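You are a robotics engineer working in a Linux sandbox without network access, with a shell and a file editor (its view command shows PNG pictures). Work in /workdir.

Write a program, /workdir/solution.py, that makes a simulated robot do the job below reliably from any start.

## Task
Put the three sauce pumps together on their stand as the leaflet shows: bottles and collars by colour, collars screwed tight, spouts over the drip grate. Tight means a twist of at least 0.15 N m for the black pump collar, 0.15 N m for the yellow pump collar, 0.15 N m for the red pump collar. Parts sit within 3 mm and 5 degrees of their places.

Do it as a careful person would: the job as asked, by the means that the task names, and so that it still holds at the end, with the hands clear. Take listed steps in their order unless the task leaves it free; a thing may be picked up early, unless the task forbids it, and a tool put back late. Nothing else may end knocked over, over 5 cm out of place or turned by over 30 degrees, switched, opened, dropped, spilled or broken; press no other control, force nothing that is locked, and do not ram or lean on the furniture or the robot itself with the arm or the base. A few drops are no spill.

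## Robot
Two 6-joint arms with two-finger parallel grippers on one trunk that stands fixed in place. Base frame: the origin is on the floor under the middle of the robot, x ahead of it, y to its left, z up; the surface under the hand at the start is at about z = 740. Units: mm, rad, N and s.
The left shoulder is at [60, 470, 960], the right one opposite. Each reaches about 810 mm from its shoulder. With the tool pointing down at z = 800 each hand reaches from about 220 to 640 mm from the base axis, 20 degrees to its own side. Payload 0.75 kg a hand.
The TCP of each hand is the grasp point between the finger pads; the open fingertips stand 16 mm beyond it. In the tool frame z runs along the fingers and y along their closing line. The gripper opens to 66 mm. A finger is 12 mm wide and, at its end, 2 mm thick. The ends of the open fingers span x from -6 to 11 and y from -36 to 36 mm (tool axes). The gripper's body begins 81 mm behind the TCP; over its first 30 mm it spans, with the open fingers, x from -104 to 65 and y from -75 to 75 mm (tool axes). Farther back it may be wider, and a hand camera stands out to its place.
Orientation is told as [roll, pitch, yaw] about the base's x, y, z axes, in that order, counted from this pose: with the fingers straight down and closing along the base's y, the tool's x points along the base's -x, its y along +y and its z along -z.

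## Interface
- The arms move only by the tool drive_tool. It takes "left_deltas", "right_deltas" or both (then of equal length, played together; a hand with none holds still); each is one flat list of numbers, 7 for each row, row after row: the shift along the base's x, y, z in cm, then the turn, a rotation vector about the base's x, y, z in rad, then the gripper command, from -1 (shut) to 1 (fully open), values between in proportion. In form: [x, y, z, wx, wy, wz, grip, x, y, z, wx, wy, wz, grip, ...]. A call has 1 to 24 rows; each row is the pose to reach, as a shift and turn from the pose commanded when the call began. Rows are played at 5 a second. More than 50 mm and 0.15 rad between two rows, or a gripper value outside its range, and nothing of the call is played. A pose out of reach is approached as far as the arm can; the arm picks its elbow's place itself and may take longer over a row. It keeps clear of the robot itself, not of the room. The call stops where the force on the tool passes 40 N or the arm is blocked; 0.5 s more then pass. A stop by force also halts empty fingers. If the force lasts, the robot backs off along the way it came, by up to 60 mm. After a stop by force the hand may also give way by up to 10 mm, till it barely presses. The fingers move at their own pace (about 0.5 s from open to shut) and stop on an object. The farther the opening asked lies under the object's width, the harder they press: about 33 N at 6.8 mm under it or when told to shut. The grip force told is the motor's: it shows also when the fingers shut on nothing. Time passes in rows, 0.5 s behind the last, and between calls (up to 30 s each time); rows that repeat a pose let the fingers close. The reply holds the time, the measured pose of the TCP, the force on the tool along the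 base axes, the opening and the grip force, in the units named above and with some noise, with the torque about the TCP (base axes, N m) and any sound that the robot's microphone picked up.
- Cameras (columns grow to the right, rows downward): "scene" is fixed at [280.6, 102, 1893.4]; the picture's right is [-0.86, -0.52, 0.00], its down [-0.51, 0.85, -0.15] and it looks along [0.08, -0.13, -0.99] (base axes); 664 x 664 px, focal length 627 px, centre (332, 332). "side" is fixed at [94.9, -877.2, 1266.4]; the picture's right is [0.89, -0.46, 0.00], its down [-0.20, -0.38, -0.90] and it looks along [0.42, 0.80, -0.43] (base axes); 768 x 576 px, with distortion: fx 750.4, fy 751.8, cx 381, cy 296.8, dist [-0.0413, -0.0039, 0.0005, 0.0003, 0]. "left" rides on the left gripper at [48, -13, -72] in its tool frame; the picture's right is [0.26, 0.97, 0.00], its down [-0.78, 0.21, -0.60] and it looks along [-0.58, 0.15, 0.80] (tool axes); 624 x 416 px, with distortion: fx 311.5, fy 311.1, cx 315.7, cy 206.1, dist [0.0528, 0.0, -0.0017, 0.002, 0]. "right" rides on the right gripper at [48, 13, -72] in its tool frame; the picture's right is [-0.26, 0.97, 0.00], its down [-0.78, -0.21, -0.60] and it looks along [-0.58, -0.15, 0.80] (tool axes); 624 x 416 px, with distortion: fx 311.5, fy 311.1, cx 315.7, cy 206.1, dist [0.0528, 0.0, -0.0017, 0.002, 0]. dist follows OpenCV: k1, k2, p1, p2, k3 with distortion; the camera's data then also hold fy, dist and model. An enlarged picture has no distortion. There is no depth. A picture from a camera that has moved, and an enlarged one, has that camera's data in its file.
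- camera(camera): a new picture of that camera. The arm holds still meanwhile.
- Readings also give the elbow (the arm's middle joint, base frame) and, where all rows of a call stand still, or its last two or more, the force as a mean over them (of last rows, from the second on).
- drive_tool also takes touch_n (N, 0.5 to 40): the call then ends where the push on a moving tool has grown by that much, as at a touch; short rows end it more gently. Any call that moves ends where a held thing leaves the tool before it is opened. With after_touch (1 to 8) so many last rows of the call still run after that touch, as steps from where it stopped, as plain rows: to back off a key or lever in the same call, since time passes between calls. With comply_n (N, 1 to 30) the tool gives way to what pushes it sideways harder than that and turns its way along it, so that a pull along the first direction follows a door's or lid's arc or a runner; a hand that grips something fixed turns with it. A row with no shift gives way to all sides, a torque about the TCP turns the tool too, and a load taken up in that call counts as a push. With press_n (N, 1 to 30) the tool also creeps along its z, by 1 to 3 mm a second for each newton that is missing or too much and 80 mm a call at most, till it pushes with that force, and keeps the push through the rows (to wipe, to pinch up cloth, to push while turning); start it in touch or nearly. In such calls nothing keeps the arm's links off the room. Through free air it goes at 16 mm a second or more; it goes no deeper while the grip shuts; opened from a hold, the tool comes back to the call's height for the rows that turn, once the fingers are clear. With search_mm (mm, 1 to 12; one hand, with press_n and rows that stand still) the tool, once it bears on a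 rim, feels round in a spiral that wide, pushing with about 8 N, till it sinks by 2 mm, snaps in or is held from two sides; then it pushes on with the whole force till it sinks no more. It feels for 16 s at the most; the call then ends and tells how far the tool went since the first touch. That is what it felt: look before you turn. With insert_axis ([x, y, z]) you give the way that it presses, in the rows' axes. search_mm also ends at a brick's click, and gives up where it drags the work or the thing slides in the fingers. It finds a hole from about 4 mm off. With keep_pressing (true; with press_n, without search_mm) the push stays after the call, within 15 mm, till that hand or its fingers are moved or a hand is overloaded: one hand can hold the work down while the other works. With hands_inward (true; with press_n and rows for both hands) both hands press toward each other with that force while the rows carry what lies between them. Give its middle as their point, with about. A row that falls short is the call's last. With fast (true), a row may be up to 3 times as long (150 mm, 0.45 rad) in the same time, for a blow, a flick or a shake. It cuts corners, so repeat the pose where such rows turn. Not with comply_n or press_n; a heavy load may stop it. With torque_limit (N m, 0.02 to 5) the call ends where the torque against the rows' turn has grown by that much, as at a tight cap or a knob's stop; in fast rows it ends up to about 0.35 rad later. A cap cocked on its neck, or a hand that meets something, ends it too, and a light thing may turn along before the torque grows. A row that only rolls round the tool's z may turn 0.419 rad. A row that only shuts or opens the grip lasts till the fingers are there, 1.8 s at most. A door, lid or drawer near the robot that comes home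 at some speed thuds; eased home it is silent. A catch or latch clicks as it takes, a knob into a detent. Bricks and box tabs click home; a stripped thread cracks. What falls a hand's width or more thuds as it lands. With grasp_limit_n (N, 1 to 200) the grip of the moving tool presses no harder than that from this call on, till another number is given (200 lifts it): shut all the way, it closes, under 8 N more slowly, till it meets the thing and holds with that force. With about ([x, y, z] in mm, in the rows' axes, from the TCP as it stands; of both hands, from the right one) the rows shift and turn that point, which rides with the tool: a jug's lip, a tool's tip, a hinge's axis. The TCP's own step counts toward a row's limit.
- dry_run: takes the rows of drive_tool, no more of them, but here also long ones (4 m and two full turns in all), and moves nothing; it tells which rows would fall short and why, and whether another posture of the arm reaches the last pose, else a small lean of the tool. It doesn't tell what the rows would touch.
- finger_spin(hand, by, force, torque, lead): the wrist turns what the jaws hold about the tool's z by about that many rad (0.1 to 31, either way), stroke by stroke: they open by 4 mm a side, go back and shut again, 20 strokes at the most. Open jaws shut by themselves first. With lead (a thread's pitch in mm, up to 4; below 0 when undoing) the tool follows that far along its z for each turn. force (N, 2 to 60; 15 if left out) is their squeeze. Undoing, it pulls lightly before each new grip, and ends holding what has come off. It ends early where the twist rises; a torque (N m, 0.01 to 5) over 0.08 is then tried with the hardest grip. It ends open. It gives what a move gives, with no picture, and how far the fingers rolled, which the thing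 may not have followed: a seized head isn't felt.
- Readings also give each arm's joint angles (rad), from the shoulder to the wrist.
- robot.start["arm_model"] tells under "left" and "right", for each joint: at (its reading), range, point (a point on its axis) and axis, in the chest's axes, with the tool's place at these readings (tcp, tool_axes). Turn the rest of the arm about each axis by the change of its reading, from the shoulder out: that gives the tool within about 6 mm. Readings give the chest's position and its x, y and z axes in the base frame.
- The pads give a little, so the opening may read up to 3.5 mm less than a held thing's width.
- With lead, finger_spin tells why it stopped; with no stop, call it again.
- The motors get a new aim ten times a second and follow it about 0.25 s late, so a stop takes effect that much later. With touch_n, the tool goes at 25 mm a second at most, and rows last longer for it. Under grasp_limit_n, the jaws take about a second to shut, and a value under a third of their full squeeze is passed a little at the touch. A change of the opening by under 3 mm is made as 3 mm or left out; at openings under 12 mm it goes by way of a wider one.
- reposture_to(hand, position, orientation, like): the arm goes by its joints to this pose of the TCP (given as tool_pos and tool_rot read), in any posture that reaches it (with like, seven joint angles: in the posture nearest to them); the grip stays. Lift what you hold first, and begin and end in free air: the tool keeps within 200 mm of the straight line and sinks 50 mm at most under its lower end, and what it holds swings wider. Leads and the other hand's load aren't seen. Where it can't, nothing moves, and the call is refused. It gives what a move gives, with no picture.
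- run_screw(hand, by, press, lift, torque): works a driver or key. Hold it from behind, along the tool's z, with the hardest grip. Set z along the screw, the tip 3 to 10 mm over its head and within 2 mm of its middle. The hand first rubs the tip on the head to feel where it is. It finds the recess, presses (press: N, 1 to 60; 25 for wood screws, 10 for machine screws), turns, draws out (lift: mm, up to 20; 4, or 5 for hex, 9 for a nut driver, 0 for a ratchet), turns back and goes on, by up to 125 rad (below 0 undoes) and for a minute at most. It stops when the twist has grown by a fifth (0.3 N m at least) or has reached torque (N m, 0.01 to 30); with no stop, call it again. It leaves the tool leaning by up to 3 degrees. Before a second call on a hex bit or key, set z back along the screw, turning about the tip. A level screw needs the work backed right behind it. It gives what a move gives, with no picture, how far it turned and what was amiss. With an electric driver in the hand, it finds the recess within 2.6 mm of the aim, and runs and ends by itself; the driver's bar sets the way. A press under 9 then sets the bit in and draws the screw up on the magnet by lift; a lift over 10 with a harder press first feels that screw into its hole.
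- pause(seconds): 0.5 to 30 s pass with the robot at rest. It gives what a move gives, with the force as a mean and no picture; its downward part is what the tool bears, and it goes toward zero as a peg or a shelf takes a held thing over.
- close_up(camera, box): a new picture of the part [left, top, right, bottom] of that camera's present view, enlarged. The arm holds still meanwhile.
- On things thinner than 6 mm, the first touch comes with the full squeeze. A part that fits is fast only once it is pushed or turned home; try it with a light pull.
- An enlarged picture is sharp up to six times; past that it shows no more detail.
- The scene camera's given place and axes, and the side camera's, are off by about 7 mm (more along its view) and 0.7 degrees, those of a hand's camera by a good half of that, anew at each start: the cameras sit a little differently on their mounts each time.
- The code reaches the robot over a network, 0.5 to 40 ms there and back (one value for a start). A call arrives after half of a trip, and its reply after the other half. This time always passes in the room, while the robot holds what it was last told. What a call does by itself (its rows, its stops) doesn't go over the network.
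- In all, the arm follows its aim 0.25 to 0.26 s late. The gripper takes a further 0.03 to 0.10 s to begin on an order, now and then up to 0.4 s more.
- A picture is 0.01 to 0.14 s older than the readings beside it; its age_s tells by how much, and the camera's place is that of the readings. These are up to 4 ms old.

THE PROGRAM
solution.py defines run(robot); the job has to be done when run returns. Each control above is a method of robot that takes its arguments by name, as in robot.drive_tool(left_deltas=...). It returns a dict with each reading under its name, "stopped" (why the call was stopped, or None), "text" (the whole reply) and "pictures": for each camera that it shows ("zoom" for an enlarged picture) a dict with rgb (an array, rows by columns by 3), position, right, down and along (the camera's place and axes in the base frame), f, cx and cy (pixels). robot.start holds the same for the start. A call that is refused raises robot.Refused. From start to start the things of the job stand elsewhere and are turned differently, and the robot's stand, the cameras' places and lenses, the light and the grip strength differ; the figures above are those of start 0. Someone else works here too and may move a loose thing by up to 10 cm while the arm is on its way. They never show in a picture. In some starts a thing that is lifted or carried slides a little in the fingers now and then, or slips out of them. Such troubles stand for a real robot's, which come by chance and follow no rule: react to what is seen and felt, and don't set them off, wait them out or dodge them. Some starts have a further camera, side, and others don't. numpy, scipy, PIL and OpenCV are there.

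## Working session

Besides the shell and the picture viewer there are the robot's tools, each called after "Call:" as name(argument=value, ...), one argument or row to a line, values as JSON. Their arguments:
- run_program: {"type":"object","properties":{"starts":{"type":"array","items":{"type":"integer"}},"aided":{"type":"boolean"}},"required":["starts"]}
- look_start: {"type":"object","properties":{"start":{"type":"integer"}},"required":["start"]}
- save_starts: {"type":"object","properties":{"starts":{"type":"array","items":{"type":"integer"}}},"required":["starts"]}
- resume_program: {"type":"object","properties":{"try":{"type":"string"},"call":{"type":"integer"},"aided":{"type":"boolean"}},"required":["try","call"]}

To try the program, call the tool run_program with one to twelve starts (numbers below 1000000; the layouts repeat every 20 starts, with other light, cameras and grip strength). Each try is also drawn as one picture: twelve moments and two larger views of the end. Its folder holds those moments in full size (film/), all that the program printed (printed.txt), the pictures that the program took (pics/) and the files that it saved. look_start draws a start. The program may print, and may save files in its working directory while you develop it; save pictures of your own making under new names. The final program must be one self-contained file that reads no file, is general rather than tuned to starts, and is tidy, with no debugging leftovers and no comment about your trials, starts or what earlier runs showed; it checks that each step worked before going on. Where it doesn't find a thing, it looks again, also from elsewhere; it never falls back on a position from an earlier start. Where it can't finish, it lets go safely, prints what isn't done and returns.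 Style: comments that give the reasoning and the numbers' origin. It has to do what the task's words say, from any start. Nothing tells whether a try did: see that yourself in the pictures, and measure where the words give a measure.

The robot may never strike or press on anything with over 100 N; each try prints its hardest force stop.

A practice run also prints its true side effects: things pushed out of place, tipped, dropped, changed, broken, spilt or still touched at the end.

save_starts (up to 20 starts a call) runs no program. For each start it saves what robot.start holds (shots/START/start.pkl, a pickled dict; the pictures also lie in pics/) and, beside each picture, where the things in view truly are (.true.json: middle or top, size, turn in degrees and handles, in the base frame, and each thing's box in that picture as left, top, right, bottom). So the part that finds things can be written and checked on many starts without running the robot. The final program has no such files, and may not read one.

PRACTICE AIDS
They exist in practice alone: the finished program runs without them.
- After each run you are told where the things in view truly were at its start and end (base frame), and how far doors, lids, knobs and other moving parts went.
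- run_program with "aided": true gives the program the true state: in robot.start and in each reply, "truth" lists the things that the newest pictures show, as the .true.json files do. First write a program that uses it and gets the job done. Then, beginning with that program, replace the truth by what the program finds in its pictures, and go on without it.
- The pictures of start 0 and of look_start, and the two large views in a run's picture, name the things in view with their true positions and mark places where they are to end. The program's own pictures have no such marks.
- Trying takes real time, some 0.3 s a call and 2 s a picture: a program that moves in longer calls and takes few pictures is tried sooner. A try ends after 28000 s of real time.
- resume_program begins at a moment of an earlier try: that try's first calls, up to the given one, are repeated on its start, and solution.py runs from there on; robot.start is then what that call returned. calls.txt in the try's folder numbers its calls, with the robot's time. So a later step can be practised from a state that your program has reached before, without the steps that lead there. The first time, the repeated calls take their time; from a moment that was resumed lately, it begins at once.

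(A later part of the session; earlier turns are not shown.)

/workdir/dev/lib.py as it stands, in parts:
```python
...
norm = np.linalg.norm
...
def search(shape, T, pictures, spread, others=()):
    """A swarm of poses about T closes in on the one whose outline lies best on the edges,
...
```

```bash
cd /workdir; grep -a -v -E "register|locate|resync" runs/055_start131/log.txt | cut -c1-230 | head -90
```

```text
[24 t40 c7] CHECKPOINT prepare 24
[37 t40 c44] survey stand:0.71 rack:0.81 board:0.7 gutter:0.5 grate:0.83 black bottle:0.48 yellow bottle:0.52 red bottle:0.49 black collar:0.77 yellow collar:0.8 red collar:0.77 barrel:0.63 barrel:0.61 barrel:0.53 head:0.39 head:0
[41 t77 c45] look stand left 1 0.73 [532.5   -9.48 761.84] [-0.  0.  1.] [-1.44 -0.38  1.81 -0.09 -0.01 -0.18]
[41 t77 c45]   tie [ 1.34  0.44 -1.57] 0.7 [0. 0. 0.]
[45 t84 c45] look stand right 1 0.79 [531.59  -7.93 760.73] [-0. -0.  1.] [-2.36  1.14  0.71  0.12 -0.01  0.03]
[45 t84 c45]   tie [ 2.25 -1.06 -0.46] 0.71 [0. 0. 0.]
[45 t84 c45] CHECKPOINT take_stock 45
[45 t84 c46] stand to [355.45  20.74 740.02] [-150.   30.    0.    0.    0.    0.] 553.2783988630049 ['spring']
[53 t108 c52]   identify [0.72 0.72 0.72 0.72 0.64 0.64 0.63 0.63]
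[53 t108 c52] look spring left 2 0.72 [ 361.28 -136.85  751.58] [-0.  0.  1.] [   0.52   -7.82  -17.07 -104.69   89.8   -51.73]
[53 t108 c52]   tie [ 0.88 -0.39 -0.58] 0.8 [ 1.34  0.44 -1.57]
[53 t108 c55] take spring right cost 0.4 tool [ 363.2  -135.52  769.  ] [ 0. -0. -1.] grasp [-1.73  1.   29.  ] 32.0 0.0
[59 t134 c55] recheck spring 0.74 [ 1.65 -0.77 -0.24  0.77 -1.14 -0.01]
[59 t134 c55]   both [ 1.59 -0.37 -0.54  1.7  -0.68 -0.03]
[65 t139 c55]   miss -0.1 [ 0.57  0.58  0.16 -0.    0.   -0.  ]
[66 t140 c55]   width 10.5 of 12.0
[92 t159 c60] survey stand:0.71 rack:0.81 board:0.7 gutter:0.5 grate:0.83 black bottle:0.48 yellow bottle:0.52 red bottle:0.49 black collar:0.77 yellow collar:0.8 red collar:0.77 barrel:0.63 barrel:0.61 barrel:0.53 head:0.39 head:
[92 t159 c61] stand to [355.44  20.72 740.04] [-150.   30.    0.    0.    0.    0.] 552.4539586309347 []
[95 t172 c62] look stand right 1 0.77 [533.99  -8.81 761.  ] [-0. -0.  1.] [ 0.06  0.3   0.96  0.08 -0.01 -0.06]
[95 t172 c63]   tie [-0.13 -0.24 -0.84] 0.71 [ 2.25 -1.06 -0.46]
[95 t172 c63] take stand right cost 0.44 tool [528.28 -51.6  774.64] [ 0.34  0.   -0.94] grasp [42.5  22.52 34.59] 49.0 0.0
[98 t182 c63] recheck stand 0.61 [ 1.93  0.62 -1.25  0.08 -0.3   0.  ]
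[98 t182 c63]   both [ 2.14  0.62 -1.4   0.19 -0.76 -0.02]
[103 t186 c63]   miss -0.3 [-0.13 -1.55  0.31 -0.    0.   -0.  ]
[104 t187 c63]   width 0.0 of 29.0
[104 t187 c63] TROUBLE fit_part the fingers shut to 0.0 mm on the stand, not to 29.0 ['fit_part', 'advance', 'place_stand', 'draw_stand', 'take']
[123 t201 c71] survey stand:0.28 rack:0.81 board:0.7 gutter:0.5 grate:0.83 black bottle:0.48 yellow bottle:0.52 red bottle:0.49 black collar:0.77 yellow collar:0.8 red collar:0.77 barrel:0.63 barrel:0.61 barrel:0.53 head:0.39 head
[123 t201 c72] stand to [580.44 591.31 740.01] [-70.  90.   0.   0.   0.   0.] 555.7133632622883 []
[130 t227 c73] look stand left 3 0.01 [629.14 480.57 759.77] [0. 0. 1.] [-0.19 -1.59 -0.24  0.    0.01 -0.08]
[130 t227 c73] TROUBLE fit_part the stand is not where it was seen ['fit_part', 'advance', 'place_stand', 'draw_stand', 'look_at', 'miss']
[147 t237 c81] survey stand:0.42 rack:0.81 board:0.7 gutter:0.5 grate:0.83 black bottle:0.48 yellow bottle:0.52 red bottle:0.49 black collar:0.77 yellow collar:0.8 red collar:0.77 barrel:0.63 barrel:0.61 barrel:0.53 head:0.39 head
[147 t237 c83] stand to [385.63 -36.4  740.  ] [-200.   40.    0.    0.    0.    0.] 559.7827954811722 ['head', 'spring']
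[154 t260 c86]   identify [0.37 0.37 0.37 0.37 0.37 0.37 0.36 0.36]
[154 t260 c86] look head right 2 0.37 [ 500.6  -192.45  748.45] [0.98 0.11 0.16] [ 1.49 -3.21 -7.63 -4.47  1.76 -1.77]
[154 t260 c86]   tie [-1.6   1.83  3.71] 0.35 [ 2.63 -0.46 -0.1 ]
[154 t260 c96] take head right cost 3.38 tool [ 493.13 -160.51  766.15] [ 0.33 -0.06 -0.94] grasp [-11.78   2.08  29.86] 32.0 0.0
[156 t276 c96] recheck head 0.47 [-1.51  0.78 -0.77 -0.08 -0.85  0.1 ]
[156 t276 c96]   both [-1.49  0.76 -0.94  0.25 -0.92  0.16]
[164 t283 c96]   miss 0.6 [-2.08 -1.43 -1.34 -0.    0.01 -0.  ]
[165 t284 c96]   width 10.5 of 12.0
[192 t311 c108] survey stand:0.42 rack:0.81 board:0.7 gutter:0.5 grate:0.83 black bottle:0.48 yellow bottle:0.52 red bottle:0.49 black collar:0.77 yellow collar:0.8 red collar:0.77 barrel:0.6 barrel:0.6 barrel:0.53 head:0.65 head:
[192 t311 c109] stand to [355.6   23.6  740.01] [-230.  100.    0.    0.    0.    0.] 550.1092835577546 ['spring']
[199 t340 c113]   identify [0.57 0.57 0.55 0.55 0.51 0.51 0.51 0.51]
[199 t340 c113] look spring right 2 0.57 [ 440.02 -158.58  745.68] [ 0.1 -1.  -0. ] [  -1.16   25.4    -3.   -125.95    3.23  126.03]
[199 t340 c113]   tie [ 0.53 -3.56  0.33] 0.89 [1.03 1.38 1.38]
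[199 t340 c120] TROUBLE fit_part no hand can take the spring as it lies ['fit_part', 'advance', 'place_stand', 'regrasp', 'hindrance']
[215 t358 c123] survey stand:0.42 rack:0.81 board:0.7 gutter:0.5 grate:0.83 black bottle:0.48 yellow bottle:0.52 red bottle:0.49 black collar:0.77 yellow collar:0.8 red collar:0.77 barrel:0.6 barrel:0.6 barrel:0.53 head:0.65 head:
[215 t358 c124] stand to [375.6  -26.39 740.01] [-210.   50.    0.    0.    0.    0.] 562.4737285109998 ['spring']
[221 t378 c128]   identify [0.52 0.5  0.5  0.5  0.49 0.49 0.49 0.48]
[221 t378 c128] look spring right 2 0.52 [ 440.75 -162.34  745.6 ] [ 0.08 -1.    0.  ] [  0.39  -0.19  -0.41   7.91 -89.21  -0.78]
[221 t378 c128]   tie [-0.27  0.39  0.4 ] 0.89 [ 1.56 -2.18  1.51]
[221 t378 c135] TROUBLE fit_part no hand can take the spring as it lies ['fit_part', 'advance', 'place_stand', 'regrasp', 'hindrance']
[237 t395 c138] survey stand:0.42 rack:0.81 board:0.7 gutter:0.5 grate:0.83 black bottle:0.48 yellow bottle:0.52 red bottle:0.49 black collar:0.77 yellow collar:0.8 red collar:0.77 barrel:0.6 barrel:0.6 barrel:0.53 head:0.65 head:
[237 t395 c139] stand to [345.61  23.6  740.02] [-240.  100.    0.    0.    0.    0.] 544.3170776100826 ['spring']
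[241 t410 c143]   identify [0.62 0.62 0.61 0.61 0.61 0.61 0.54 0.54]
[241 t410 c143] look spring right 2 0.62 [ 440.7  -162.72  745.38] [ 0.02 -1.    0.  ] [  0.9   -0.74  -0.64   4.35 -89.47  -2.69]
[241 t410 c143]   tie [-0.28  1.26  0.63] 0.9 [ 1.28 -1.79  1.67]
[241 t410 c150] TROUBLE fit_part no hand can take the spring as it lies ['fit_part', 'advance', 'place_stand', 'regrasp', 'hindrance']
[258 t431 c153] survey stand:0.42 rack:0.81 board:0.7 gutter:0.5 grate:0.83 black bottle:0.48 yellow bottle:0.52 red bottle:0.49 black collar:0.77 yellow collar:0.8 red collar:0.77 barrel:0.6 barrel:0.6 barrel:0.53 head:0.65 head:
[258 t431 c154] stand to [345.62 -16.38 740.02] [-240.   60.    0.    0.    0.    0.] 551.9134739009128 ['spring']
[265 t454 c157]   identify [0.66 0.66 0.65 0.65 0.65 0.65 0.58 0.58]
[265 t454 c157] look spring left 2 0.66 [ 441.26 -161.78  745.45] [ 0.01  1.   -0.  ] [  0.95 -22.32  -0.55 125.88   0.7  125.9 ]
[265 t454 c157]   tie [-0.83  0.09  0.55] 0.9 [ 2.21  0.05 -1.8 ]
[265 t454 c158] take spring right cost 4.71 tool [ 438.11 -148.64  758.92] [ 0.2  -0.54 -0.82] grasp [ 0.   12.92 24.48] 38.14192292941401 0.36
[271 t478 c159] recheck spring 0.66 [-0.08  0.32  0.08 -0.81  0.    0.88]
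[271 t478 c159]   both [ 0.24  0.23 -0.37 -0.55 -0.01  1.72]
[279 t485 c159]   miss 2.4 [-0.71 -2.62 -1.37 -0.01  0.01 -0.01]
[281 t487 c159]   width 10.5 of 12.0
[310 t512 c167] survey stand:0.42 rack:0.81 board:0.7 gutter:0.5 grate:0.83 black bottle:0.48 yellow bottle:0.52 red bottle:0.49 black collar:0.77 yellow collar:0.8 red collar:0.77 barrel:0.6 barrel:0.47 barrel:0.53 head:0.65 head
[310 t512 c168] stand to [345.61 -16.4  740.02] [-240.   60.    0.    0.    0.    0.] 551.8903719104733 []
[314 t532 c168] look stand right 1 0.58 [613.04 -76.37 762.47] [-0. -0.  1.] [-1.04 -0.36  2.41  0.04 -0.04  0.1 ]
[314 t532 c168]   tie [ 1.03  0.3  -2.29] 0.4 [ 1.   -0.53  1.92]
[314 t532 c168] take stand right cost 2.65 tool [ 606.89 -118.64  773.42] [ 0.5   0.01 -0.87] grasp [42.5  20.77 33.39] 49.0 0.0
[316 t535 c168] recheck stand 0.51 [-0.86  1.05 -0.23  0.16 -0.17 -0.05]
[316 t535 c168]   both [-0.85  0.97 -0.15  0.11 -0.1   0.02]
[322 t540 c168]   miss -0.6 [-0.34 -0.73  0.47 -0.   -0.   -0.  ]
[323 t541 c168]   width 15.0 of 29.0
[323 t541 c168] TROUBLE fit_part the fingers shut to 15.0 mm on the stand, not to 29.0 ['fit_part', 'advance', 'place_stand', 'draw_stand', 'take']
[342 t556 c175] survey stand:0.27 rack:0.81 board:0.7 gutter:0.5 grate:0.83 black bottle:0.48 yellow bottle:0.52 red bottle:0.49 black collar:0.77 yellow collar:0.8 red collar:0.77 barrel:0.6 barrel:0.47 barrel:0.53 head:0.65 head
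[342 t556 c176] stand to [344.3  -11.85 740.  ] [-240.   90.    0.    0.    0.    0.] 553.9133708818399 []
[342 t556 c176] TROUBLE fit_part no hand can draw the stand nearer ['fit_part', 'advance', 'place_stand', 'draw_stand']
[357 t565 c179] survey stand:0.27 rack:0.81 board:0.7 gutter:0.5 grate:0.83 black bottle:0.48 yellow bottle:0.52 red bottle:0.49 black collar:0.77 yellow collar:0.8 red collar:0.77 barrel:0.6 barrel:0.47 barrel:0.53 head:0.65 head
[357 t565 c180] stand to [394.24 -31.71 740.01] [-190.   70.    0.    0.    0.    0.] 567.9074836911551 []
[357 t565 c180] TROUBLE fit_part no hand can draw the stand nearer ['fit_part', 'advance', 'place_stand', 'draw_stand']
[372 t571 c183] survey stand:0.27 rack:0.81 board:0.7 gutter:0.5 grate:0.83 black bottle:0.48 yellow bottle:0.52 red bottle:0.49 black collar:0.77 yellow collar:0.8 red collar:0.77 barrel:0.6 barrel:0.47 barrel:0.53 head:0.65 head
[372 t571 c184] stand to [374.26 -31.79 740.01] [-210.   70.    0.    0.    0.    0.] 555.3768017344452 []
[372 t571 c184] TROUBLE fit_part no hand can draw the stand nearer ['fit_part', 'advance', 'place_stand', 'draw_stand']
[387 t578 c188] survey stand:0.27 rack:0.81 board:0.7 gutter:0.5 grate:0.83 black bottle:0.48 yellow bottle:0.52 red bottle:0.49 black collar:0.77 yellow collar:0.8 red collar:0.77 barrel:0.6 barrel:0.47 barrel:0.53 head:0.65 head
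[387 t578 c189] stand to [384.22 -31.67 740.01] [-200.   70.    0.    0.    0.    0.] 561.6232177130933 []
[387 t578 c189] TROUBLE fit_part no hand can draw the stand nearer ['fit_part', 'advance', 'place_stand', 'draw_stand']
```

```bash
cd /workdir; cat src/f_world.py; ls runs/055_start131/show runs/055_start131/state; ls runs/055_start131/pics | wc -l
```

```text
# ---------------------------------------------------------------------------
# What lies where, as the scene camera shows it
# ---------------------------------------------------------------------------

# Rectangles of the table (lowest and highest x, y). A thing is first sought on the side on which
# it is laid out, or near where it was last seen, and then everywhere.
EVERYWHERE = np.array([[220.0, -600.0], [860.0, 640.0]])
MIDDLE, LEFT, RIGHT = np.array([[[340, -140], [640, 200]], [[270, 60], [830, 580]], [[240, -520], [800, 40]]], float)
BARE = np.array([[20.0, -585.0], [520.0, 640.0]])  # where things may be set down, from the middle of the table's front edge
FLOOR = Shape([block((-200, 1), (-900, 900), (-1, 0))])  # what shows beyond the table's front edge


class Thing:
    def __init__(self, kind, tint, zone):
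        self.kind, self.shape, self.zone = kind, kind.shape, zone
        self.colour = tint if kind in (BOTTLE, COLLAR) else None  # the pump that it is made for
        self.tint = "dull" if (kind, tint) == (COLLAR, "black") else tint
        self.name = f"{tint} {kind.name}" if self.colour else kind.name
        self.T = None       # its pose; None while it is not found
        self.lost = False   # its pose is in doubt, and kept only to steer clear of
        self.guesses = []   # other poses that the picture would allow
        self.score = 0.0    # how well the scene camera's picture fits; 0 if the pose is not from there
        self.pump = None    # the colour of the pump that it is part of
        self.fitted = False
        self.done = False   # a fitted collar is yet to be screwed down, and a head to be turned
        self.turned = 0.0   # by how much it has been screwed

    @property
    def middle(self):
        return apply(self.T, self.shape.middle)

    def lose(self):
        """It is to be sought anew, first within the 10 cm or so that it may have been moved."""
        self.zone = np.clip(self.middle[:2] + [[-130], [130]], *EVERYWHERE)
        self.lost, self.fitted, self.done = True, False, False

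    def loose_at(self, T):
        self.T, self.guesses, self.score, self.fitted, self.done = T, [T], 0.0, False, False


def levelled(kind, T):
    """A lying round thing's turn about its own axis is chosen so that its x is level."""
    level = np.cross(Z, T[:3, 2])
    return T if kind.symmetry or norm(level) < 0.3 else pose(T[:3, 3], frame(T[:3, 2], level))


@contextlib.contextmanager
def supposing(thing, T):
    """For planning: as if a thing lay at T, or with None, were gone."""
    real, thing.T = thing.T, T
    try:
        yield
    finally:
        thing.T = real


class World:
    def __init__(self, scene, leaflet):
        self.scene = scene
        self.leaflet, self.stand = Thing(LEAFLET, "any", None), Thing(STAND, "any", MIDDLE)
        self.rack, self.board = Thing(RACK, "wood", RIGHT), Thing(BOARD, "wood", LEFT)
        self.leaflet.T = leaflet
        self.parts = [Thing(GUTTER, "black", LEFT), Thing(GRATE, "grey", LEFT),
                      *[Thing(kind, colour, LEFT) for kind in (BOTTLE, COLLAR) for colour in POCKETS],
                      *[Thing(kind, tint, RIGHT) for kind, tint in ((BARREL, "grey"), (HEAD, "any"), (SPRING, "any")) for _ in POCKETS]]
        self.things = [self.leaflet, self.stand, self.rack, self.board, *self.parts]
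        self.view = None   # the table as the last survey showed it,
        self.stood = None  # and the stand's pose then
        self.front = None  # a pose on the table's front edge, with x onto the table
        self.doubted = []  # kinds and places at which a close look has not found them

    def shapes(self, *but):
        return [(thing.shape, thing.T) for thing in self.things if thing.T is not None and thing not in but]

    def fitted(self, kind, pump=None):
        return next((part for part in self.parts if part.fitted and part.kind is kind and part.pump == pump), None)

    def seat(self, kind, pump):
        return self.stand.T @ pose([*POCKETS.get(pump, (0, GUTTER_Y)), kind.seat])

    def doubts(self, kind, point):
        return sum(each is kind and norm((place - point)[:2]) < 12 for each, place in self.doubted)

    def in_sight(self, point):
        surveyed = np.all((point[..., :2] > EVERYWHERE[0] + 25) & (point[..., :2] < EVERYWHERE[1] - 25), -1)
        return surveyed & self.scene.whole.inside(self.scene.whole.pixels(point), 45)

    def in_rack(self, T):
        """Whether a thing stands in one of the rack's holes, which go down to its board."""
        if self.rack.T is None or abs(T[2, 2]) < 0.98:
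            return False
        holes = apply(self.rack.T, [(x, y, 0) for x, *_ in _rails for y in (-85, 0, 85)])
        return norm((holes - T[:3, 3])[:, :2], axis=1).min() < 9

    def rested(self, thing, T, eye):
        """One picture does not tell the height: T slid along the line of sight to the lowest
        place where the thing is clear of the table and of what is fixed on it."""
        ray = apply(T, thing.shape.middle) - eye
        ray = ray / ray[2]
        T = shifted(T, ray * (TABLE - lowest(thing.shape, T)))
        if thing not in self.parts:
            return T
        if thing.kind in (BARREL, HEAD, SPRING) and self.in_rack(T):
            return shifted(T, ray * 8)
        fixed = self.shapes(self.leaflet, *[part for part in self.parts if not part.fitted])
        for lift in range(0, 170, 2):
            there = shifted(T, ray * lift)
            depth = -clearance([(thing.shape, there)], fixed, 0)
            # What cuts a little into a wall lies beside it, not on top of it.
            if depth < 1.2 or (depth < 4 and any(clearance([(thing.shape, shifted(there, 3 * way))], fixed, 0) > -1.2
                                                 for way in (X, Y, -X, -Y))):
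                return there
        return T

    def judged(self, view, thing, T):
        """How well a pose explains the picture's edges and colours; 0.35 and more is good."""
        part = view.around(apply(T, thing.shape.middle), thing.shape.radius + 8)
        off_colour = 1 - part.tinted(thing.tint, part.pixels(apply(T, thing.shape.core))).mean()
        if thing not in self.parts:  # what lies on a board covers up to half of it
            off_colour = max(2 * off_colour - 1, 0)
        return part.evidence(thing.shape, T, self.shapes(thing)) - 0.4 * off_colour

    def refined(self, view, thing, T):
        tilt = 0.001 if thing not in self.parts else 0.02 if thing.shape.radius > 100 else 0.18
        spread = freedom([2.5, 2.5, 0.01], [tilt, tilt, min(4 / thing.shape.radius, 0.6)])
        return self.rested(thing, fit(thing.shape, self.rested(thing, T, view.eye), [view], spread, self.shapes(thing)), view.eye)

    def find_front(self, view):
        """The table's front edge: the first straight line before the boards with a step in colour along
        most of its length. (The joints of the floor's tiles make stronger ones farther out.)"""
        boards = np.array([thing.T[:3, 3] for thing in (self.board, self.rack)])
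        turns = heading(boards[0] - boards[1]) - np.pi / 2 + np.arange(-0.15, 0.15, 0.005)
        lines = np.array([[pose(boards.mean(0) - rz(a) @ X * out, rz(a)) for a in turns] for out in range(170, 260, 2)])
        sides = block((-2.5, 2.5), np.arange(-440, 440, 10), [0]).reshape(2, -1, 3)
        u, v = np.clip(view.pixels([apply(T, sides) for T in np.concatenate(lines)]), 0, view.size - 1).astype(int).T
        colours = np.log(view.rgb[v, u] + 25.0)
        steps = np.percentile(norm(colours[:, 0] - colours[:, 1], axis=-1), 30, axis=0).reshape(len(lines), -1)
        first = np.argmax(steps.max(1) > min(0.17, steps.max() / 2))
        self.front = np.concatenate(lines[first:first + 4])[steps[first:first + 4].argmax()]

    def account(self, views):
        """Tell the views which edges belong to what has been found, or to the floor."""
        for view in views:
            view.known = self.shapes(self.leaflet, *self.parts)
            view.covered = self.shapes(self.stand, self.rack, self.board) + [(FLOOR, self.front)] * (self.front is not None) + view.blockers

    def spots(self, view, thing, zone, rests):
        """The likeliest places in a rectangle, best first."""
        counts = np.ceil((zone[1] - zone[0]) / (300 if thing.shape.radius > 60 else 200)).astype(int)
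        cell, found = (zone[1] - zone[0]) / counts, []
        for index in np.ndindex(*counts):
            found += spot(view, thing.kind, thing.tint, rests, zone[0] + cell * np.add(index, 0.5), cell.max() / 2, 6)
        return [T for _, T in sorted(found, key=lambda f: -f[0])]

    def fresh(self, view, thing, poses):
        """Those of the poses that are not on a thing found, a place doubted twice, or one just given."""
        places = []
        for T in poses:
            middle, core = apply(T, thing.shape.middle), apply(T, thing.shape.core)
            if thing not in self.parts and any(norm(middle - other[:3, 3]) < 150 for _, other in self.shapes(thing, *self.parts)):
                continue
            if self.doubts(thing.kind, middle) < 2 and all(norm((middle - place)[:2]) > 12 for place in places):
                beneath = view.on_plane(view.pixels(core), Z * (TABLE - 20))
                if hidden(beneath, view.eye, view.covered).mean() < 0.3:
                    places.append(middle)
                    yield T

    def find(self, views, things, zone, rests, enough):
        """Give these like things the best places in the zone, one after the other."""
        fine, rough = views[0], views[int(things[0].shape.radius > 60)]
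        self.account(views)
        spots = self.spots(rough, things[0], zone, rests)
        for thing in things:
            kind = thing.kind
            guesses = [self.refined(fine, thing, T) for T in itertools.islice(self.fresh(fine, thing, spots), 3)]
            scores = [self.judged(fine, thing, T) for T in guesses]
            if max(scores, default=0) < 0.6 * enough:
                return
            guesses, scores = [guesses[np.argmax(scores)]], [max(scores)]
            if thing in self.parts:
                # The place is sure sooner than the way it lies, so the other ways are tried there.
                ways = spot(rough, kind, thing.tint, [*kind.rests, *kind.odd_rests * int(scores[0] < 0.55)],
                            apply(guesses[0], kind.shape.middle)[:2], min(0.6 * kind.shape.radius + 4, 36), 1)
                guesses += [self.refined(fine, thing, T) for _, T in sorted(ways, key=lambda f: -f[0])[:5]]
                scores += [self.judged(fine, thing, T) for T in guesses[1:]]
            if max(scores) < enough:
                return
            thing.score, thing.guesses = max(scores), [guesses[k] for k in np.argsort(scores)[::-1] if scores[k] > 0.6 * max(scores)]
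            thing.T = levelled(kind, thing.guesses[0])
            if self.front is None and self.board.T is not None and self.rack.T is not None:
                self.find_front(views[1])
            self.account(views)

    def seek(self, views, things):
        for everywhere, odd, enough in ((False, False, 0.3), (False, True, 0.25), (True, False, 0.3), (True, True, 0.2)):
            for _, group in itertools.groupby(things, lambda thing: (thing.kind, thing.tint)):
                lost = [thing for thing in group if thing.T is None]
                if lost:
                    zones, kind = np.vstack([thing.zone for thing in lost]), lost[0].kind
                    self.find(views, lost, EVERYWHERE if everywhere else np.array([zones.min(0), zones.max(0)]),
                              [*kind.rests, *kind.odd_rests * odd], enough if kind.odd_rests else 0.2)

    def low_middle(self, thing):
        """A wrong way of lying makes the scene camera put a thing too high; this is halfway down from there."""
        eye = self.scene.whole.eye
        return thing.middle - (eye - thing.middle) / (eye - thing.middle)[2] * (lowest(thing.shape, thing.T) - TABLE) / 2

    def identify(self, thing, pictures, others):
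        """How well, and in which pose, a loose thing fits close pictures from different sides. Besides
        the scene camera's guesses, all its ways of lying are tried in each picture. Lying flat on
        its support is the favoured explanation; any other must explain a seventh more."""
        kind, shape, fits = thing.kind, thing.shape, []
        starts = [(T, self.scene.whole.eye) for T in thing.guesses]
        for picture in pictures:
            place = picture.on_plane(picture.pixels(self.low_middle(thing)), Z * (TABLE + shape.half.min() + 5))[:2]
            view = from_above([picture], place - shape.radius - 80, place + shape.radius + 80, 2.0 if shape.radius < 60 else 1.0)
            ways = sorted(spot(view, kind, "any", [*kind.rests, *kind.odd_rests], place, 20 + min(shape.radius / 2, 20), 1), key=lambda way: -way[0])
            starts += [(self.rested(thing, T, picture.eye), picture.eye) for _, T in ways[:5]]
        for guess, eye in starts:
            # A guess is least sure along the line of sight that it comes from.
            loose = looseness(kind, guess, 0, 4 if shape.radius > 100 else 6, 0.3)
            loose[:3, :3] = frame(apply(guess, shape.middle) - eye, X) * [3.5, 3.5, 6]
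            flat = freedom([3.5, 3.5, 1.5], [0.003, 0.003, min(5 / shape.radius, 0.3)])
            for spread, favour in [(loose, 0.87), (flat, 1.0)][:1 + (np.abs(guess[2, :3]).max() > 0.999)]:
                score, T = matched(kind, guess, pictures, spread, others)
                fits.append((favour * score, T, spread, favour))
        twins = [part.middle for part in self.parts if part.fitted and part.kind is kind]
        fits = [(f[0] * all(norm(apply(f[1], shape.middle) - twin) > 12 for twin in twins), *f[1:]) for f in fits]
        # The best few are fitted once more, with the edges that show in their new poses.
        for _, guess, spread, favour in sorted((f for f in fits if f[0] > 0), key=lambda f: -f[0])[:4]:
            score, T = matched(kind, guess, pictures, spread * 0.6, others)
            fits.append((favour * score, T, spread, favour))
        note("  identify", np.sort([f[0] for f in fits])[::-1][:8])
        return max(fits, key=lambda f: f[0])[:2]

    def tie(self, thing, T):
        """The shift that puts a pose, as a hand's camera found it, where the scene camera last showed
        the thing, and at rest; and how well it fits there."""
        spread = freedom([3, 3, 0.01], 0.001)
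        there = self.rested(thing, fit(thing.shape, T, [self.view], spread, self.shapes(thing)), self.view.eye)
        return apply(there, thing.shape.middle) - apply(T, thing.shape.middle), self.judged(self.view, thing, there)

    def survey(self, pictures, but=()):
        """Check that each thing is where it was, and seek those that are not."""
        views = [from_above(pictures, EVERYWHERE[0] - 30, EVERYWHERE[1] + 30, scale) for scale in (2.0, 1.0)]
        self.view = views[0]
        loose = [thing for thing in (self.rack, self.board, *self.parts) if not thing.fitted and thing not in but]
        for thing in loose:
            if thing.T is not None and thing.score and self.judged(views[0], thing, thing.guesses[0]) < 0.7 * thing.score:
                thing.lose()
        for thing in self.things:
            thing.T, thing.lost = None if thing.lost else thing.T, False
        self.follow_stand(views)
        self.seek(views, loose)
        self.view.known, self.view.covered = [], []

    def follow_stand(self, views):
        """What is fitted goes along with it."""
        stand, riders = self.stand, {part: part.T for part in self.parts if part.fitted}
        T = None if stand.T is None else self.refined(views[0], stand, stand.T)
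        if T is None or self.judged(views[0], stand, T) < 0.25:
            for thing in (stand, *riders):
                thing.T = None
            self.seek(views, [stand])
            T = stand.T
        # Seen between the bottles, its place is less sure than it was; 2 mm count as no change.
        stand.T = self.stood if T is None or (riders and norm(gap(self.stood, T) * [1, 1, 1, 0, 0, 130]) < 2) else T
        for part, before in riders.items():
            part.T = stand.T @ inverse(self.stood) @ before
        self.stood = stand.T
        if T is None:
            raise Trouble("the stand is not in sight")
runs/055_start131/show:
0041_look.jpg
0041_look.pkl
0045_look.jpg
0045_look.pkl
0053_look.jpg
0053_look.pkl
0059_recheck.jpg
0059_recheck.pkl
0095_look.jpg
0095_look.pkl
0098_recheck.jpg
0098_recheck.pkl
0130_look.jpg
0130_look.pkl
0153_unregistered.jpg
0153_unregistered.pkl
0154_look.jpg
0154_look.pkl
0156_recheck.jpg
0156_recheck.pkl
0199_look.jpg
0199_look.pkl
0221_look.jpg
0221_look.pkl
0241_look.jpg
0241_look.pkl
0265_look.jpg
0265_look.pkl
0271_recheck.jpg
0271_recheck.pkl
0314_look.jpg
0314_look.pkl
0316_recheck.jpg
0316_recheck.pkl
0420_look.jpg
0420_look.pkl
0423_recheck.jpg
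0423_recheck.pkl
0448_look.jpg
0448_look.pkl
0450_recheck.jpg
0450_recheck.pkl
0479_look.jpg
0479_look.pkl
0481_recheck.jpg
0481_recheck.pkl
0510_look.jpg
0510_look.pkl
0512_recheck.jpg
0512_recheck.pkl

runs/055_start131/state:
0024_prepare.pkl
0045_take_stock.pkl
598
```

View /workdir/runs/055_start131/film.png

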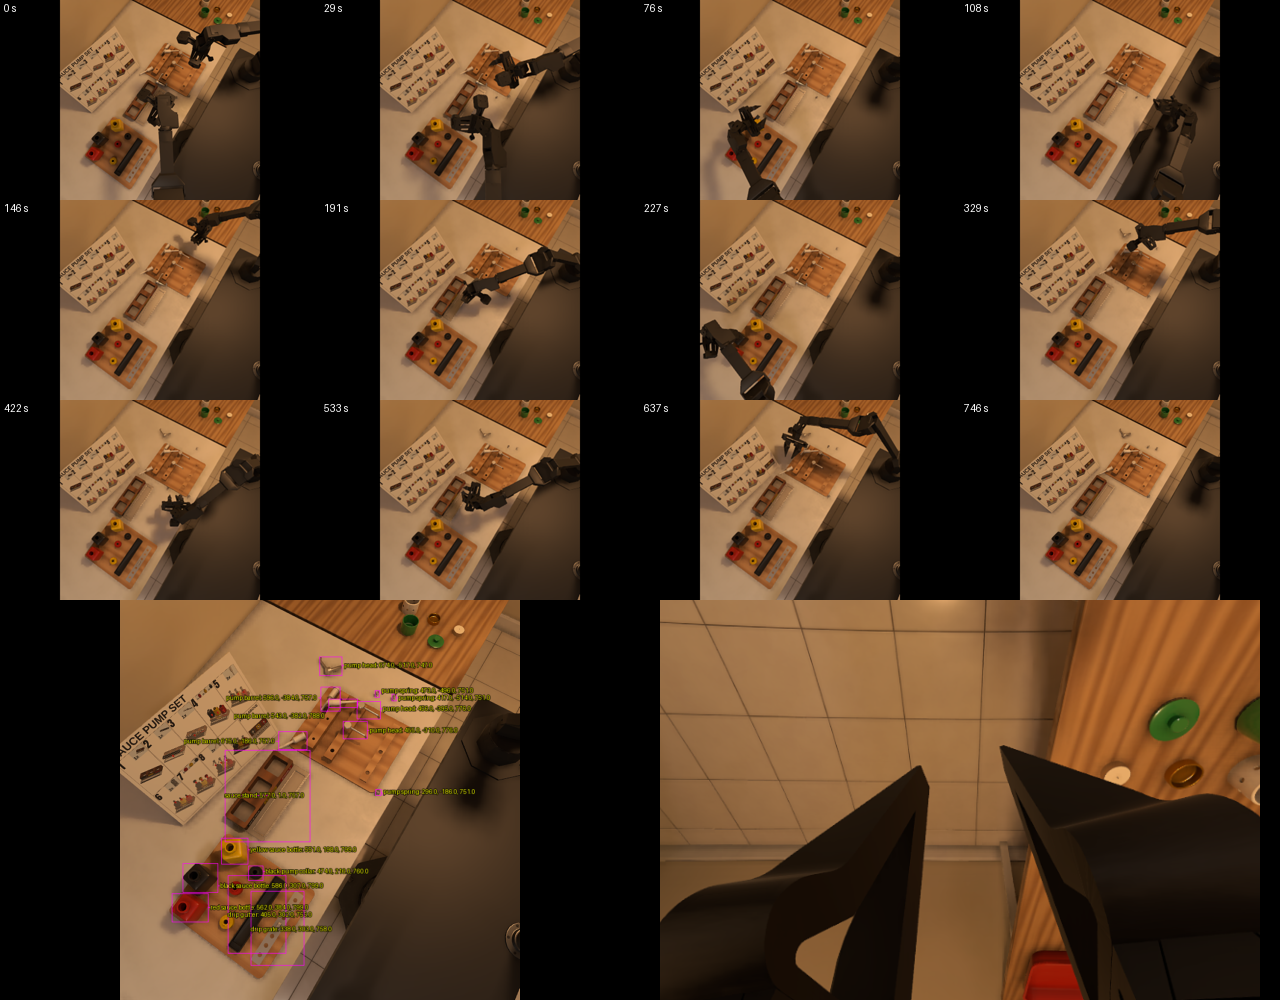

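```bash
cd /workdir; cat > dev/b8.py <<'E'
from off import *
import re
rows=[]
for f in sorted(glob.glob('/workdir/runs/05[2345]_*/log.txt')):
    seen=0
    for l in open(f):
        if 'check head' in l and 'spout' not in l and 'TRUE' in l:
            v=np.array(re.search(r'check head [\d.-]+ \[(.*?)\]',l).group(1).split(),float); t=eval(l.split('TRUE')[1])
            pump=None
            if len(t)==1 and t[0][0][2]<132: rows.append((t[0][2],round(float(norm(v[3:5])),1),round(v[2],1)))
rows.sort(); print(rows)
E
python3 dev/b8.py; sed -n 1,300p src/g_planning.py
```

```text
[(0, 0.3, np.float64(1.0)), (1, 0.7, np.float64(0.0)), (1, 1.1, np.float64(1.8)), (1, 1.5, np.float64(0.4)), (1, 1.8, np.float64(1.3)), (2, 2.0, np.float64(1.8)), (2, 2.8, np.float64(0.8)), (3, 2.3, np.float64(1.3)), (3, 2.4, np.float64(1.2)), (3, 2.6, np.float64(1.2)), (3, 3.0, np.float64(0.5)), (3, 3.1, np.float64(1.3)), (3, 3.2, np.float64(0.7)), (3, 3.3, np.float64(1.7)), (3, 3.6, np.float64(0.4)), (3, 5.0, np.float64(1.0)), (4, 3.3, np.float64(0.5)), (4, 3.5, np.float64(1.4)), (4, 3.6, np.float64(1.6)), (4, 5.1, np.float64(1.4)), (4, 5.6, np.float64(0.5)), (5, 4.0, np.float64(1.0)), (5, 4.5, np.float64(0.6)), (5, 5.0, np.float64(1.2)), (5, 5.4, np.float64(1.1))]


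# ---------------------------------------------------------------------------
# Choosing grasps, viewpoints and ways that keep clear of everything
# ---------------------------------------------------------------------------

APPROACH = 45.0  # the straight way in to a grasp and out of it

# Ways to look at a point: the distance as a multiple of the best one, the angle from the vertical, the
# bearing and the camera's roll. The point is put 0.3 rad above the picture's middle, clear of the fingers.
VIEWS = np.array([(far, lean, rz(bearing) @ ry(-lean) @ -Z, pose(R=rz(bearing) @ ry(-lean) @ frame(-Z, -Y) @ rz(roll) @ rx(-0.3)))
                  for far, lean, bearing, roll
                  in itertools.product((1, 1.25, 1.6, 2.1), np.arange(0.1, 1.4, 0.16), np.arange(0, 6.2, 0.26), (-0.7, 0, 0.7))],
                 [("far", float), ("lean", float), ("sight", float, 3), ("camera", float, (4, 4))])


@dataclasses.dataclass
class Plan:
    arm: Arm
    thing: Thing
    entry: np.ndarray   # the tool's pose in the thing's frame as the fingers go in,
    grasp: np.ndarray   # and once they have closed
    width: float
    opening: float      # on the way in
    target: np.ndarray  # the thing's pose at the end
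    cost: float


def sample(costs, count):
    """The indices of so many of the finite costs: most of the cheapest, and ever fewer of the dearer."""
    order = np.argsort(costs)[:np.isfinite(costs).sum()]
    return order if len(order) <= count else order[np.unique(np.int_(np.linspace(0, 1, count) ** 2 * (len(order) - 1)))]


class Planner:
    def __init__(self, world, arms):
        self.world, self.arms = world, arms
        self.mishaps = 0  # in the present step,
        self.detours = 0  # and how often a part has been laid down anew in it

    def whim(self, *features):
        """After mishaps, a smooth random cost over the options, so that the next try goes otherwise."""
        setbacks = self.mishaps + max(self.detours - 1, 0)
        chance, features = np.random.default_rng([self.mishaps, setbacks]), np.concatenate(features, -1)
        return 0.2 * min(setbacks, 4) * (1 + np.sin(features @ chance.normal(0, 2, features.shape[-1]) + chance.uniform(0, 2 * np.pi)))

    def other(self, arm):
        return next(a for a in self.arms.values() if a is not arm)

    def obstacles(self, *but):
        return [*self.world.shapes(*but), (TRUNK, np.eye(4))]

    def hand_fits(self, arm, tool, opening, obstacles, care=1.0):
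        """With full care the fingers come no nearer than 1 mm, and the rest of the arm, which nothing
        watches, no nearer than 8 mm. With half of it the fingers may graze."""
        forearm, near = links(arm.base, posture(arm.base, tool))[0], 3 * care - 2
        return (clearance(fingers(tool, opening), obstacles, near) >= near
                and clearance([(PALM, tool), (ARM_TUBE, forearm)], obstacles, 8 * care) >= 8 * care)

    def effort(self, arm, tools, widths, obstacles, lift=APPROACH, care=1.0):
        """What it costs to have the hand about these widths at these poses: strain, tilt, and a closing
        line that is not level. It is infinite where the hand does not fit, or the arm could not draw back and lift."""
        q = posture(arm.base, tools)
        cost = (strain(q, 0.16 * care - 0.04) + 0.5 * np.arccos(np.clip(-tools[..., 2, 2], -1, 1)) ** 2 + 3 * np.abs(tools[..., 2, 1])
                + self.whim(tools[..., :3, 2], tools[..., :3, 1] / 2))
        good = np.isfinite(cost)
        for others in backed(tools, APPROACH), shifted(tools, Z * lift):
            p = posture(arm.base, others[good])
            good[good] = workable(p, 0.16 * care - 0.08) & (np.abs(p - q[good]).max(-1) < 1.3 - 0.4 * care)
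        good[good] = may_fit(tools[good], np.broadcast_to(widths, good.shape)[good] + 4.5, obstacles, 3 * care - 2)
        return np.where(good, cost, np.inf)

    def opening_for(self, arm, thing, T, tool, grasp, width, spread, care):
        """The widest opening at which the hand gets in to a thing that lies at T; None if there is none,
        or if the closing fingers, or the thing as they turn it, would meet something else."""
        around, own = self.obstacles(thing), [(thing.kind.body, T)]
        lying = clearance([(thing.shape, T)], around, 0)
        if self.hand_fits(arm, tool, width, around, care) and clearance([(thing.shape, tool @ inverse(grasp))], around, 0) > lying - 2:
            for spare in 10, 7, 1.5 + 3 * care:
                opening = min(spread + 2 * spare, OPEN)
                if all(self.hand_fits(arm, backed(tool, back), opening, around + own, care) for back in (0, 12, 28, APPROACH)):
                    return opening
        return None

    def room_at(self, arm, thing, target, grasp, width, care):
        """Whether the hand can set the thing down there, open and draw back."""
        around, tool = self.obstacles(thing), target @ grasp
        return all(self.hand_fits(arm, T, min(width + (4.5 if thing.kind in LONG else 8), OPEN), around, care)
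                   for T in (tool, backed(tool, 20), backed(tool, APPROACH), shifted(tool, Z * APPROACH)))

    def ways_in(self, kind, T, daring):
        """Grasps of a thing that lies at T: the tool's poses on the way in, and in the thing's frame once the
        fingers have closed, the width then and the spread before, and the costs. Daring adds the odd grips,
        and draws random variants: pointed between the steps, up to 3 mm off the middle of the pads, and up
        to 60 degrees askew, so that the closing fingers (14 mm wide) turn the thing."""
        grasps, widths, costs = kind.grasps(daring)
        if not daring:
            return T @ grasps, grasps, widths, widths, costs
        chance = np.random.default_rng([self.mishaps, self.detours])
        some = chance.integers(len(grasps), size=min(60 * len(grasps), 60000))
        lean, aside, twist = chance.uniform(-1, 1, (3, len(some))) * [[0.09], [3], [rad(60)]]
        twist *= chance.random(len(some)) < 0.6
        grasps = backed(grasps[some], -12)
        grasps[:, :3, :3] = grasps[:, :3, :3] @ Rotation.from_rotvec(np.outer(lean, Y)).as_matrix()
        grasps = shifted(grasps, grasps[:, :3, 0] * aside[:, None])
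        tools = T @ grasps
        tools[:, :3, :3] = Rotation.from_rotvec(np.outer(twist, Z)).as_matrix() @ tools[:, :3, :3]
        spreads = (widths[some] + 14 * np.abs(np.sin(twist))) / np.cos(twist)
        costs = np.where(spreads < OPEN - 8, costs[some] + 2 * np.abs(twist) + np.abs(aside) / 6, np.inf)
        return backed(tools, 12), backed(grasps, 12), widths[some], spreads, costs

    def plan(self, thing, targets, lift=APPROACH, extra=0.0, start=None, daring=False, care=1.0):
        """The cheapest way to take a thing and bring it to one of these poses from lift above; extra
        is a cost for each of them. None if there is no way."""
        start, around = thing.T if start is None else start, self.obstacles(thing)
        tools, grasps, widths, spreads, own = self.ways_in(thing.kind, start, daring)
        options, extra = [], np.broadcast_to(extra, len(targets))
        targets, extra = targets[np.isfinite(extra)], extra[np.isfinite(extra)]
        for arm in self.arms.values():
            picks = self.effort(arm, tools, spreads, around, care=care) + own + self.whim(grasps[:, :3, 3] / 30)
            chosen = sample(picks, 150000 // (len(targets) + 1))
            costs = picks[chosen, None] + self.effort(arm, targets @ grasps[chosen, None], widths[chosen, None], around, lift) + extra
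            options += [(row[k], arm, g, k) for g, row in zip(chosen, costs) for k in np.argsort(row)[:6] if row[k] < np.inf]
        openings, best, checks = {}, None, 0
        for cost, arm, g, k in sorted(options, key=lambda option: option[0]):
            if (best and cost > best.cost) or checks > (150 if best else 600):
                break
            if (arm, g) not in openings:
                openings[arm, g] = self.opening_for(arm, thing, start, tools[g], grasps[g], widths[g], spreads[g], care)
                checks += 1
            if (opening := openings[arm, g]) is None:
                continue
            cost += 0.12 * (min(spreads[g] + 20, OPEN) - opening)
            if not best or cost < best.cost:
                checks += 1
                if self.room_at(arm, thing, targets[k], grasps[g], widths[g], 1.0):
                    best = Plan(arm, thing, inverse(start) @ tools[g], grasps[g], widths[g], opening, targets[k], cost)
        return best

    def best_target(self, arm, targets, lift, extra=0.0):
        """Which of these poses the hand best brings its load to as it is held; None if it can to none."""
        for care in 1.0, 0.5:
            costs = self.effort(arm, targets @ arm.grasp, arm.width, self.obstacles(arm.load), lift, care) + extra
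            for k in sample(costs, 200):
                if self.room_at(arm, arm.load, targets[k], arm.grasp, arm.width, care):
                    return targets[k]
        return None

    def stops(self, thing, rests, keep_out=()):
        """Poses in which a thing can be left on the table or the plain board, and their costs: it needs 20 mm of
        room all round and is best off with 45, and near is better than far. Room is read off a map with cells of 5 mm."""
        world = self.world
        corner, size = world.front @ pose([*BARE[0], 0]), np.ptp(BARE, axis=0)
        free = np.pad(np.ones(np.int_(size / 5) - 2, np.uint8), 1)
        for shape, T in [*world.shapes(thing), *keep_out]:
            for hull in shape.hulls:
                outline = cv2.convexHull(np.int32(apply(inverse(corner) @ T, hull.points)[:, 1::-1] / 5).copy())
                cv2.drawContours(free, [outline], 0, 0, 1 if shape is BOARD.shape else cv2.FILLED)
        places = apply(corner, block(np.arange(0, size[0], 25), np.arange(0, size[1], 25), [2]))
        places = places[world.in_sight(places)]
        if world.board.T is not None:
            places[:, 2] += 8 * (BOARD.shape.distance(apply(inverse(world.board.T), places)) < 0)
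        lies = np.array([levelled(thing.kind, T) for up in rests for T in resting(thing.kind, up, (0, 0), rad(10 if thing.shape.radius > 100 else 20), True)])
        poses = np.concatenate([shifted(lies, place - Z * TABLE) for place in places])
        local = inverse(corner) @ poses
        points = thing.shape.skin[::len(thing.shape.skin) // 60] @ local[:, :2, :3].transpose(0, 2, 1) + local[:, None, :2, 3]
        i, j = np.clip(np.int_(points / 5), 0, np.subtract(free.shape, 1)).T
        room = 5 * cv2.distanceTransform(free, cv2.DIST_L2, 3)[i, j].min(0)
        costs = np.where(room < 20, np.inf, np.maximum(45 - room, 0) / 25 + norm(poses[:, :3, 3] - thing.middle, axis=1) / 1000)
        # Those that both hands can reach are few, and get a sample of their own.
        shared = np.all([norm((poses[:, :3, 3] - arm.base)[:, :2], axis=1) < 680 for arm in self.arms.values()], 0)
        ranks = costs + self.whim(poses[:, :2, 3] / 100)
        chosen = np.union1d(sample(ranks, 900), sample(np.where(shared, ranks, np.inf), 900))
        if not len(chosen):
            raise Trouble(f"there is no room to set the {thing.name} down")
        return poses[chosen], costs[chosen]

    def plan_by_table(self, thing, targets, lift, keep_out=()):
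        """A way to set a thing down on the table so that it can then be brought to one of the targets,
        with as little daring as it takes. Failing that, or with no targets, so that it is easy to take."""
        kind, around = thing.kind, self.obstacles(thing)
        stops, costs = self.stops(thing, kind.rests[:kind.flat], keep_out)
        grasps, widths, own = kind.grasps()
        easy, onward = np.full((2, len(stops)), np.inf)
        for arm in self.arms.values():
            ends = own if targets is None else own + self.effort(arm, targets @ grasps[:, None], widths[:, None], around, lift).min(1)
            for least, bases in (easy, own), (onward, ends):
                some = sample(bases, 200)
                picks = self.effort(arm, shifted(stops, Z * -2)[:, None] @ grasps[some], widths[some], around) + bases[some]
                np.minimum(least, picks.min(1, initial=np.inf), out=least)
        ventures = dict(), dict(daring=True), dict(daring=True, care=0.5)
        # How a round thing is turned about its axis makes no other stop.
        weights = [50 * bool(kind.symmetry), 50 * bool(kind.symmetry), 50, 1]
        for venture in ventures:
            fallback = None
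            for _ in range(5):
                plan = self.plan(thing, stops, extra=costs + onward, **venture)
                if plan is None:
                    break
                start = shifted(plan.target, Z * -2)
                if targets is None or self.plan(thing, targets, lift, start=start):
                    return plan
                fallback = fallback or (self.plan(thing, targets, lift, start=start, care=0.5) and plan)
                onward[np.abs((stops - plan.target) * weights).max((1, 2)) < 40] = np.inf
            if fallback:
                return fallback
        # Else elsewhere; a thing that is upside down is best laid on its side, from where it can be stood up.
        costs += easy - stops[:, 2, 2] + 2 * (norm((stops - thing.T)[:, :2, 3], axis=1) < 60)
        return next(filter(None, (self.plan(thing, stops, extra=costs, **venture) for venture in ventures)), None)

    def direct(self, part, targets, lift):
        """A way to bring a part as it lies; with half the margins once it has been laid down for that."""
        return self.plan(part, targets, lift) or (self.plan(part, targets, lift, care=0.5) if self.detours else None)

    def hindrance(self, thing, keep_out):
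        """The nearest loose part without which a hand could take a thing."""
        others = [part for part in self.world.parts if part is not thing and part.T is not None and not part.fitted]
        for other in sorted(others, key=lambda part: norm(part.middle - thing.middle) - part.shape.radius)[:3]:
            with supposing(other, None):
                helps = self.plan_by_table(thing, None, 0, keep_out)
            if helps and self.plan_by_table(other, None, 0, keep_out):
                return other
        raise Trouble(f"no hand can take the {thing.name} as it lies")

    def viewpoint(self, arm, marks, distance, slant, across=None, unlike=(), but=None, steep=False):
        """A posture from which the hand's camera sees most of these points, and its cost: from about
        this distance and angle from the vertical, and 45 degrees or more from the directions unlike.
        With across it is at right angles to that direction if it can be, and beside the other arm.
        A steep one is as near to the vertical as the views come."""
        point, other = marks.mean(0), self.other(arm).body()
        loads, beside = [a.load for a in self.arms.values()], other * (across is not None)
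        obstacles, screens = self.obstacles(*loads), self.world.shapes(*loads, but) + other[:4]
        far, lean, sights = VIEWS["far"], VIEWS["lean"], VIEWS["sight"]
        tools = shifted(VIEWS["camera"], point - sights * distance * far[:, None]) @ inverse(arm.mount)
        q = posture(arm.base, tools)
        costs = strain(q) + 1.5 * far + 1.5 * np.abs(lean - slant) + 0.25 * np.abs(q - arm.q).max(1) + self.whim(sights)
        costs += sum(17 * np.maximum(sights @ direction - 0.7, 0) for direction in unlike)
        costs[steep & (lean > lean.min())] = np.inf
        if across is not None:
            costs += 2.5 * (sights @ across) ** 2
        best = None, np.inf
        for k in np.argsort(np.nan_to_num(costs, nan=np.inf))[:700]:
            if not costs[k] < best[1]:
                break
            cost = costs[k] + 5 * hidden(marks, (tools[k] @ arm.mount)[:3, 3], screens).mean()
            if cost < best[1] and clearance(arm.body(q[k]), obstacles, 25) >= 25 and clearance(arm.body(q[k]), beside, 60) >= 60:
                best = q[k], cost
        return best

    def route(self, arm, q, obstacles):
        """Corners of a clear way to a posture: straight if it can be, else lifted by the shoulder,
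        else folded in between. It keeps 20 mm from everything, or failing that, as much as it can."""
        ends, tight = [arm.q, q], []
        margins = [clearance(arm.body(end), obstacles, 20) for end in ends]
        for rank, (level, fold) in enumerate([*itertools.product((0, 800, 860, 920, 980), [0]), *itertools.product((0, 860, 980), (0.5, 1))]):
            lows = [min(lowest(shape, T) for shape, T in arm.body(end)[1:]) for end in ends]
            first, last = (end - np.eye(6)[1] * min(max(level - low, 0) / norm(forward(0, end)[:2, 3]), 0.8) for end, low in zip(ends, lows))
            corners = [first, *[end + fold * (parked(arm.hand) - end) * [0, 1, 1, 0, 0, 0] for end in (first, last) if fold], last, q]
            path = along([arm.q, *corners])
            way = np.cumsum(norm(np.diff([forward(0, p)[:3, 3] for p in path], axis=0, prepend=[forward(0, arm.q)[:3, 3]]), axis=1))
            # Near its ends the way cannot be wider than they are.
            needed = np.minimum(20, np.minimum(margins[0] + 0.2 * way, margins[1] + 0.2 * (way[-1] - way)) - 2)
            gaps = np.array([clearance(arm.body(p), obstacles, least) for p, least in zip(path, needed)])
            if np.all(gaps >= needed):
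                return corners
            if gaps.min() > min(*margins, 8) - 4:
                tight.append(((needed - gaps).sum() + rank, corners))
        return min(tight, key=lambda option: option[0])[1] if tight else None

    def travel(self, arm, q):
        """Go to a posture, after parking the other arm if it is in the way."""
        other = self.other(arm)
        corners = self.route(arm, q, self.obstacles(arm.load))
        if corners is None:
            raise NoWay(f"no clear way for the {arm.hand} arm")
        if any(clearance(arm.body(p), other.body(), 35, 0) < 35 for p in along([arm.q, *corners])):
            if other.load:
                corners = self.route(arm, q, self.obstacles(arm.load, other.load) + other.body())
            else:
                self.park(other)
        if corners is None:
            raise NoWay(f"no way for the {arm.hand} arm past the other")
        arm.make_sure()
        arm.follow(corners)

    def park(self, *arms):
        """Where no way is clear by the model, the arm is lifted first."""
        moves = {}
        for arm in arms:
            if np.abs(arm.q - parked(arm.hand)).max() > 0.1:
                corners = self.route(arm, parked(arm.hand), self.obstacles(arm.load) + self.other(arm).body())
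                moves[arm] = corners or [arm.q - np.eye(6)[1] * 0.4, parked(arm.hand)]
        if moves:
            follow_together(moves)


def along(corners):
    """Joint vectors between these corners, so close that no part of the hand moves more than 25 mm."""
    reach = np.array([650, 650, 500, 220, 220, 120])
    return [q for a, b in zip(corners, corners[1:]) for q in np.linspace(a, b, 2 + int(norm((b - a) * reach) / 25))[1:]]
```

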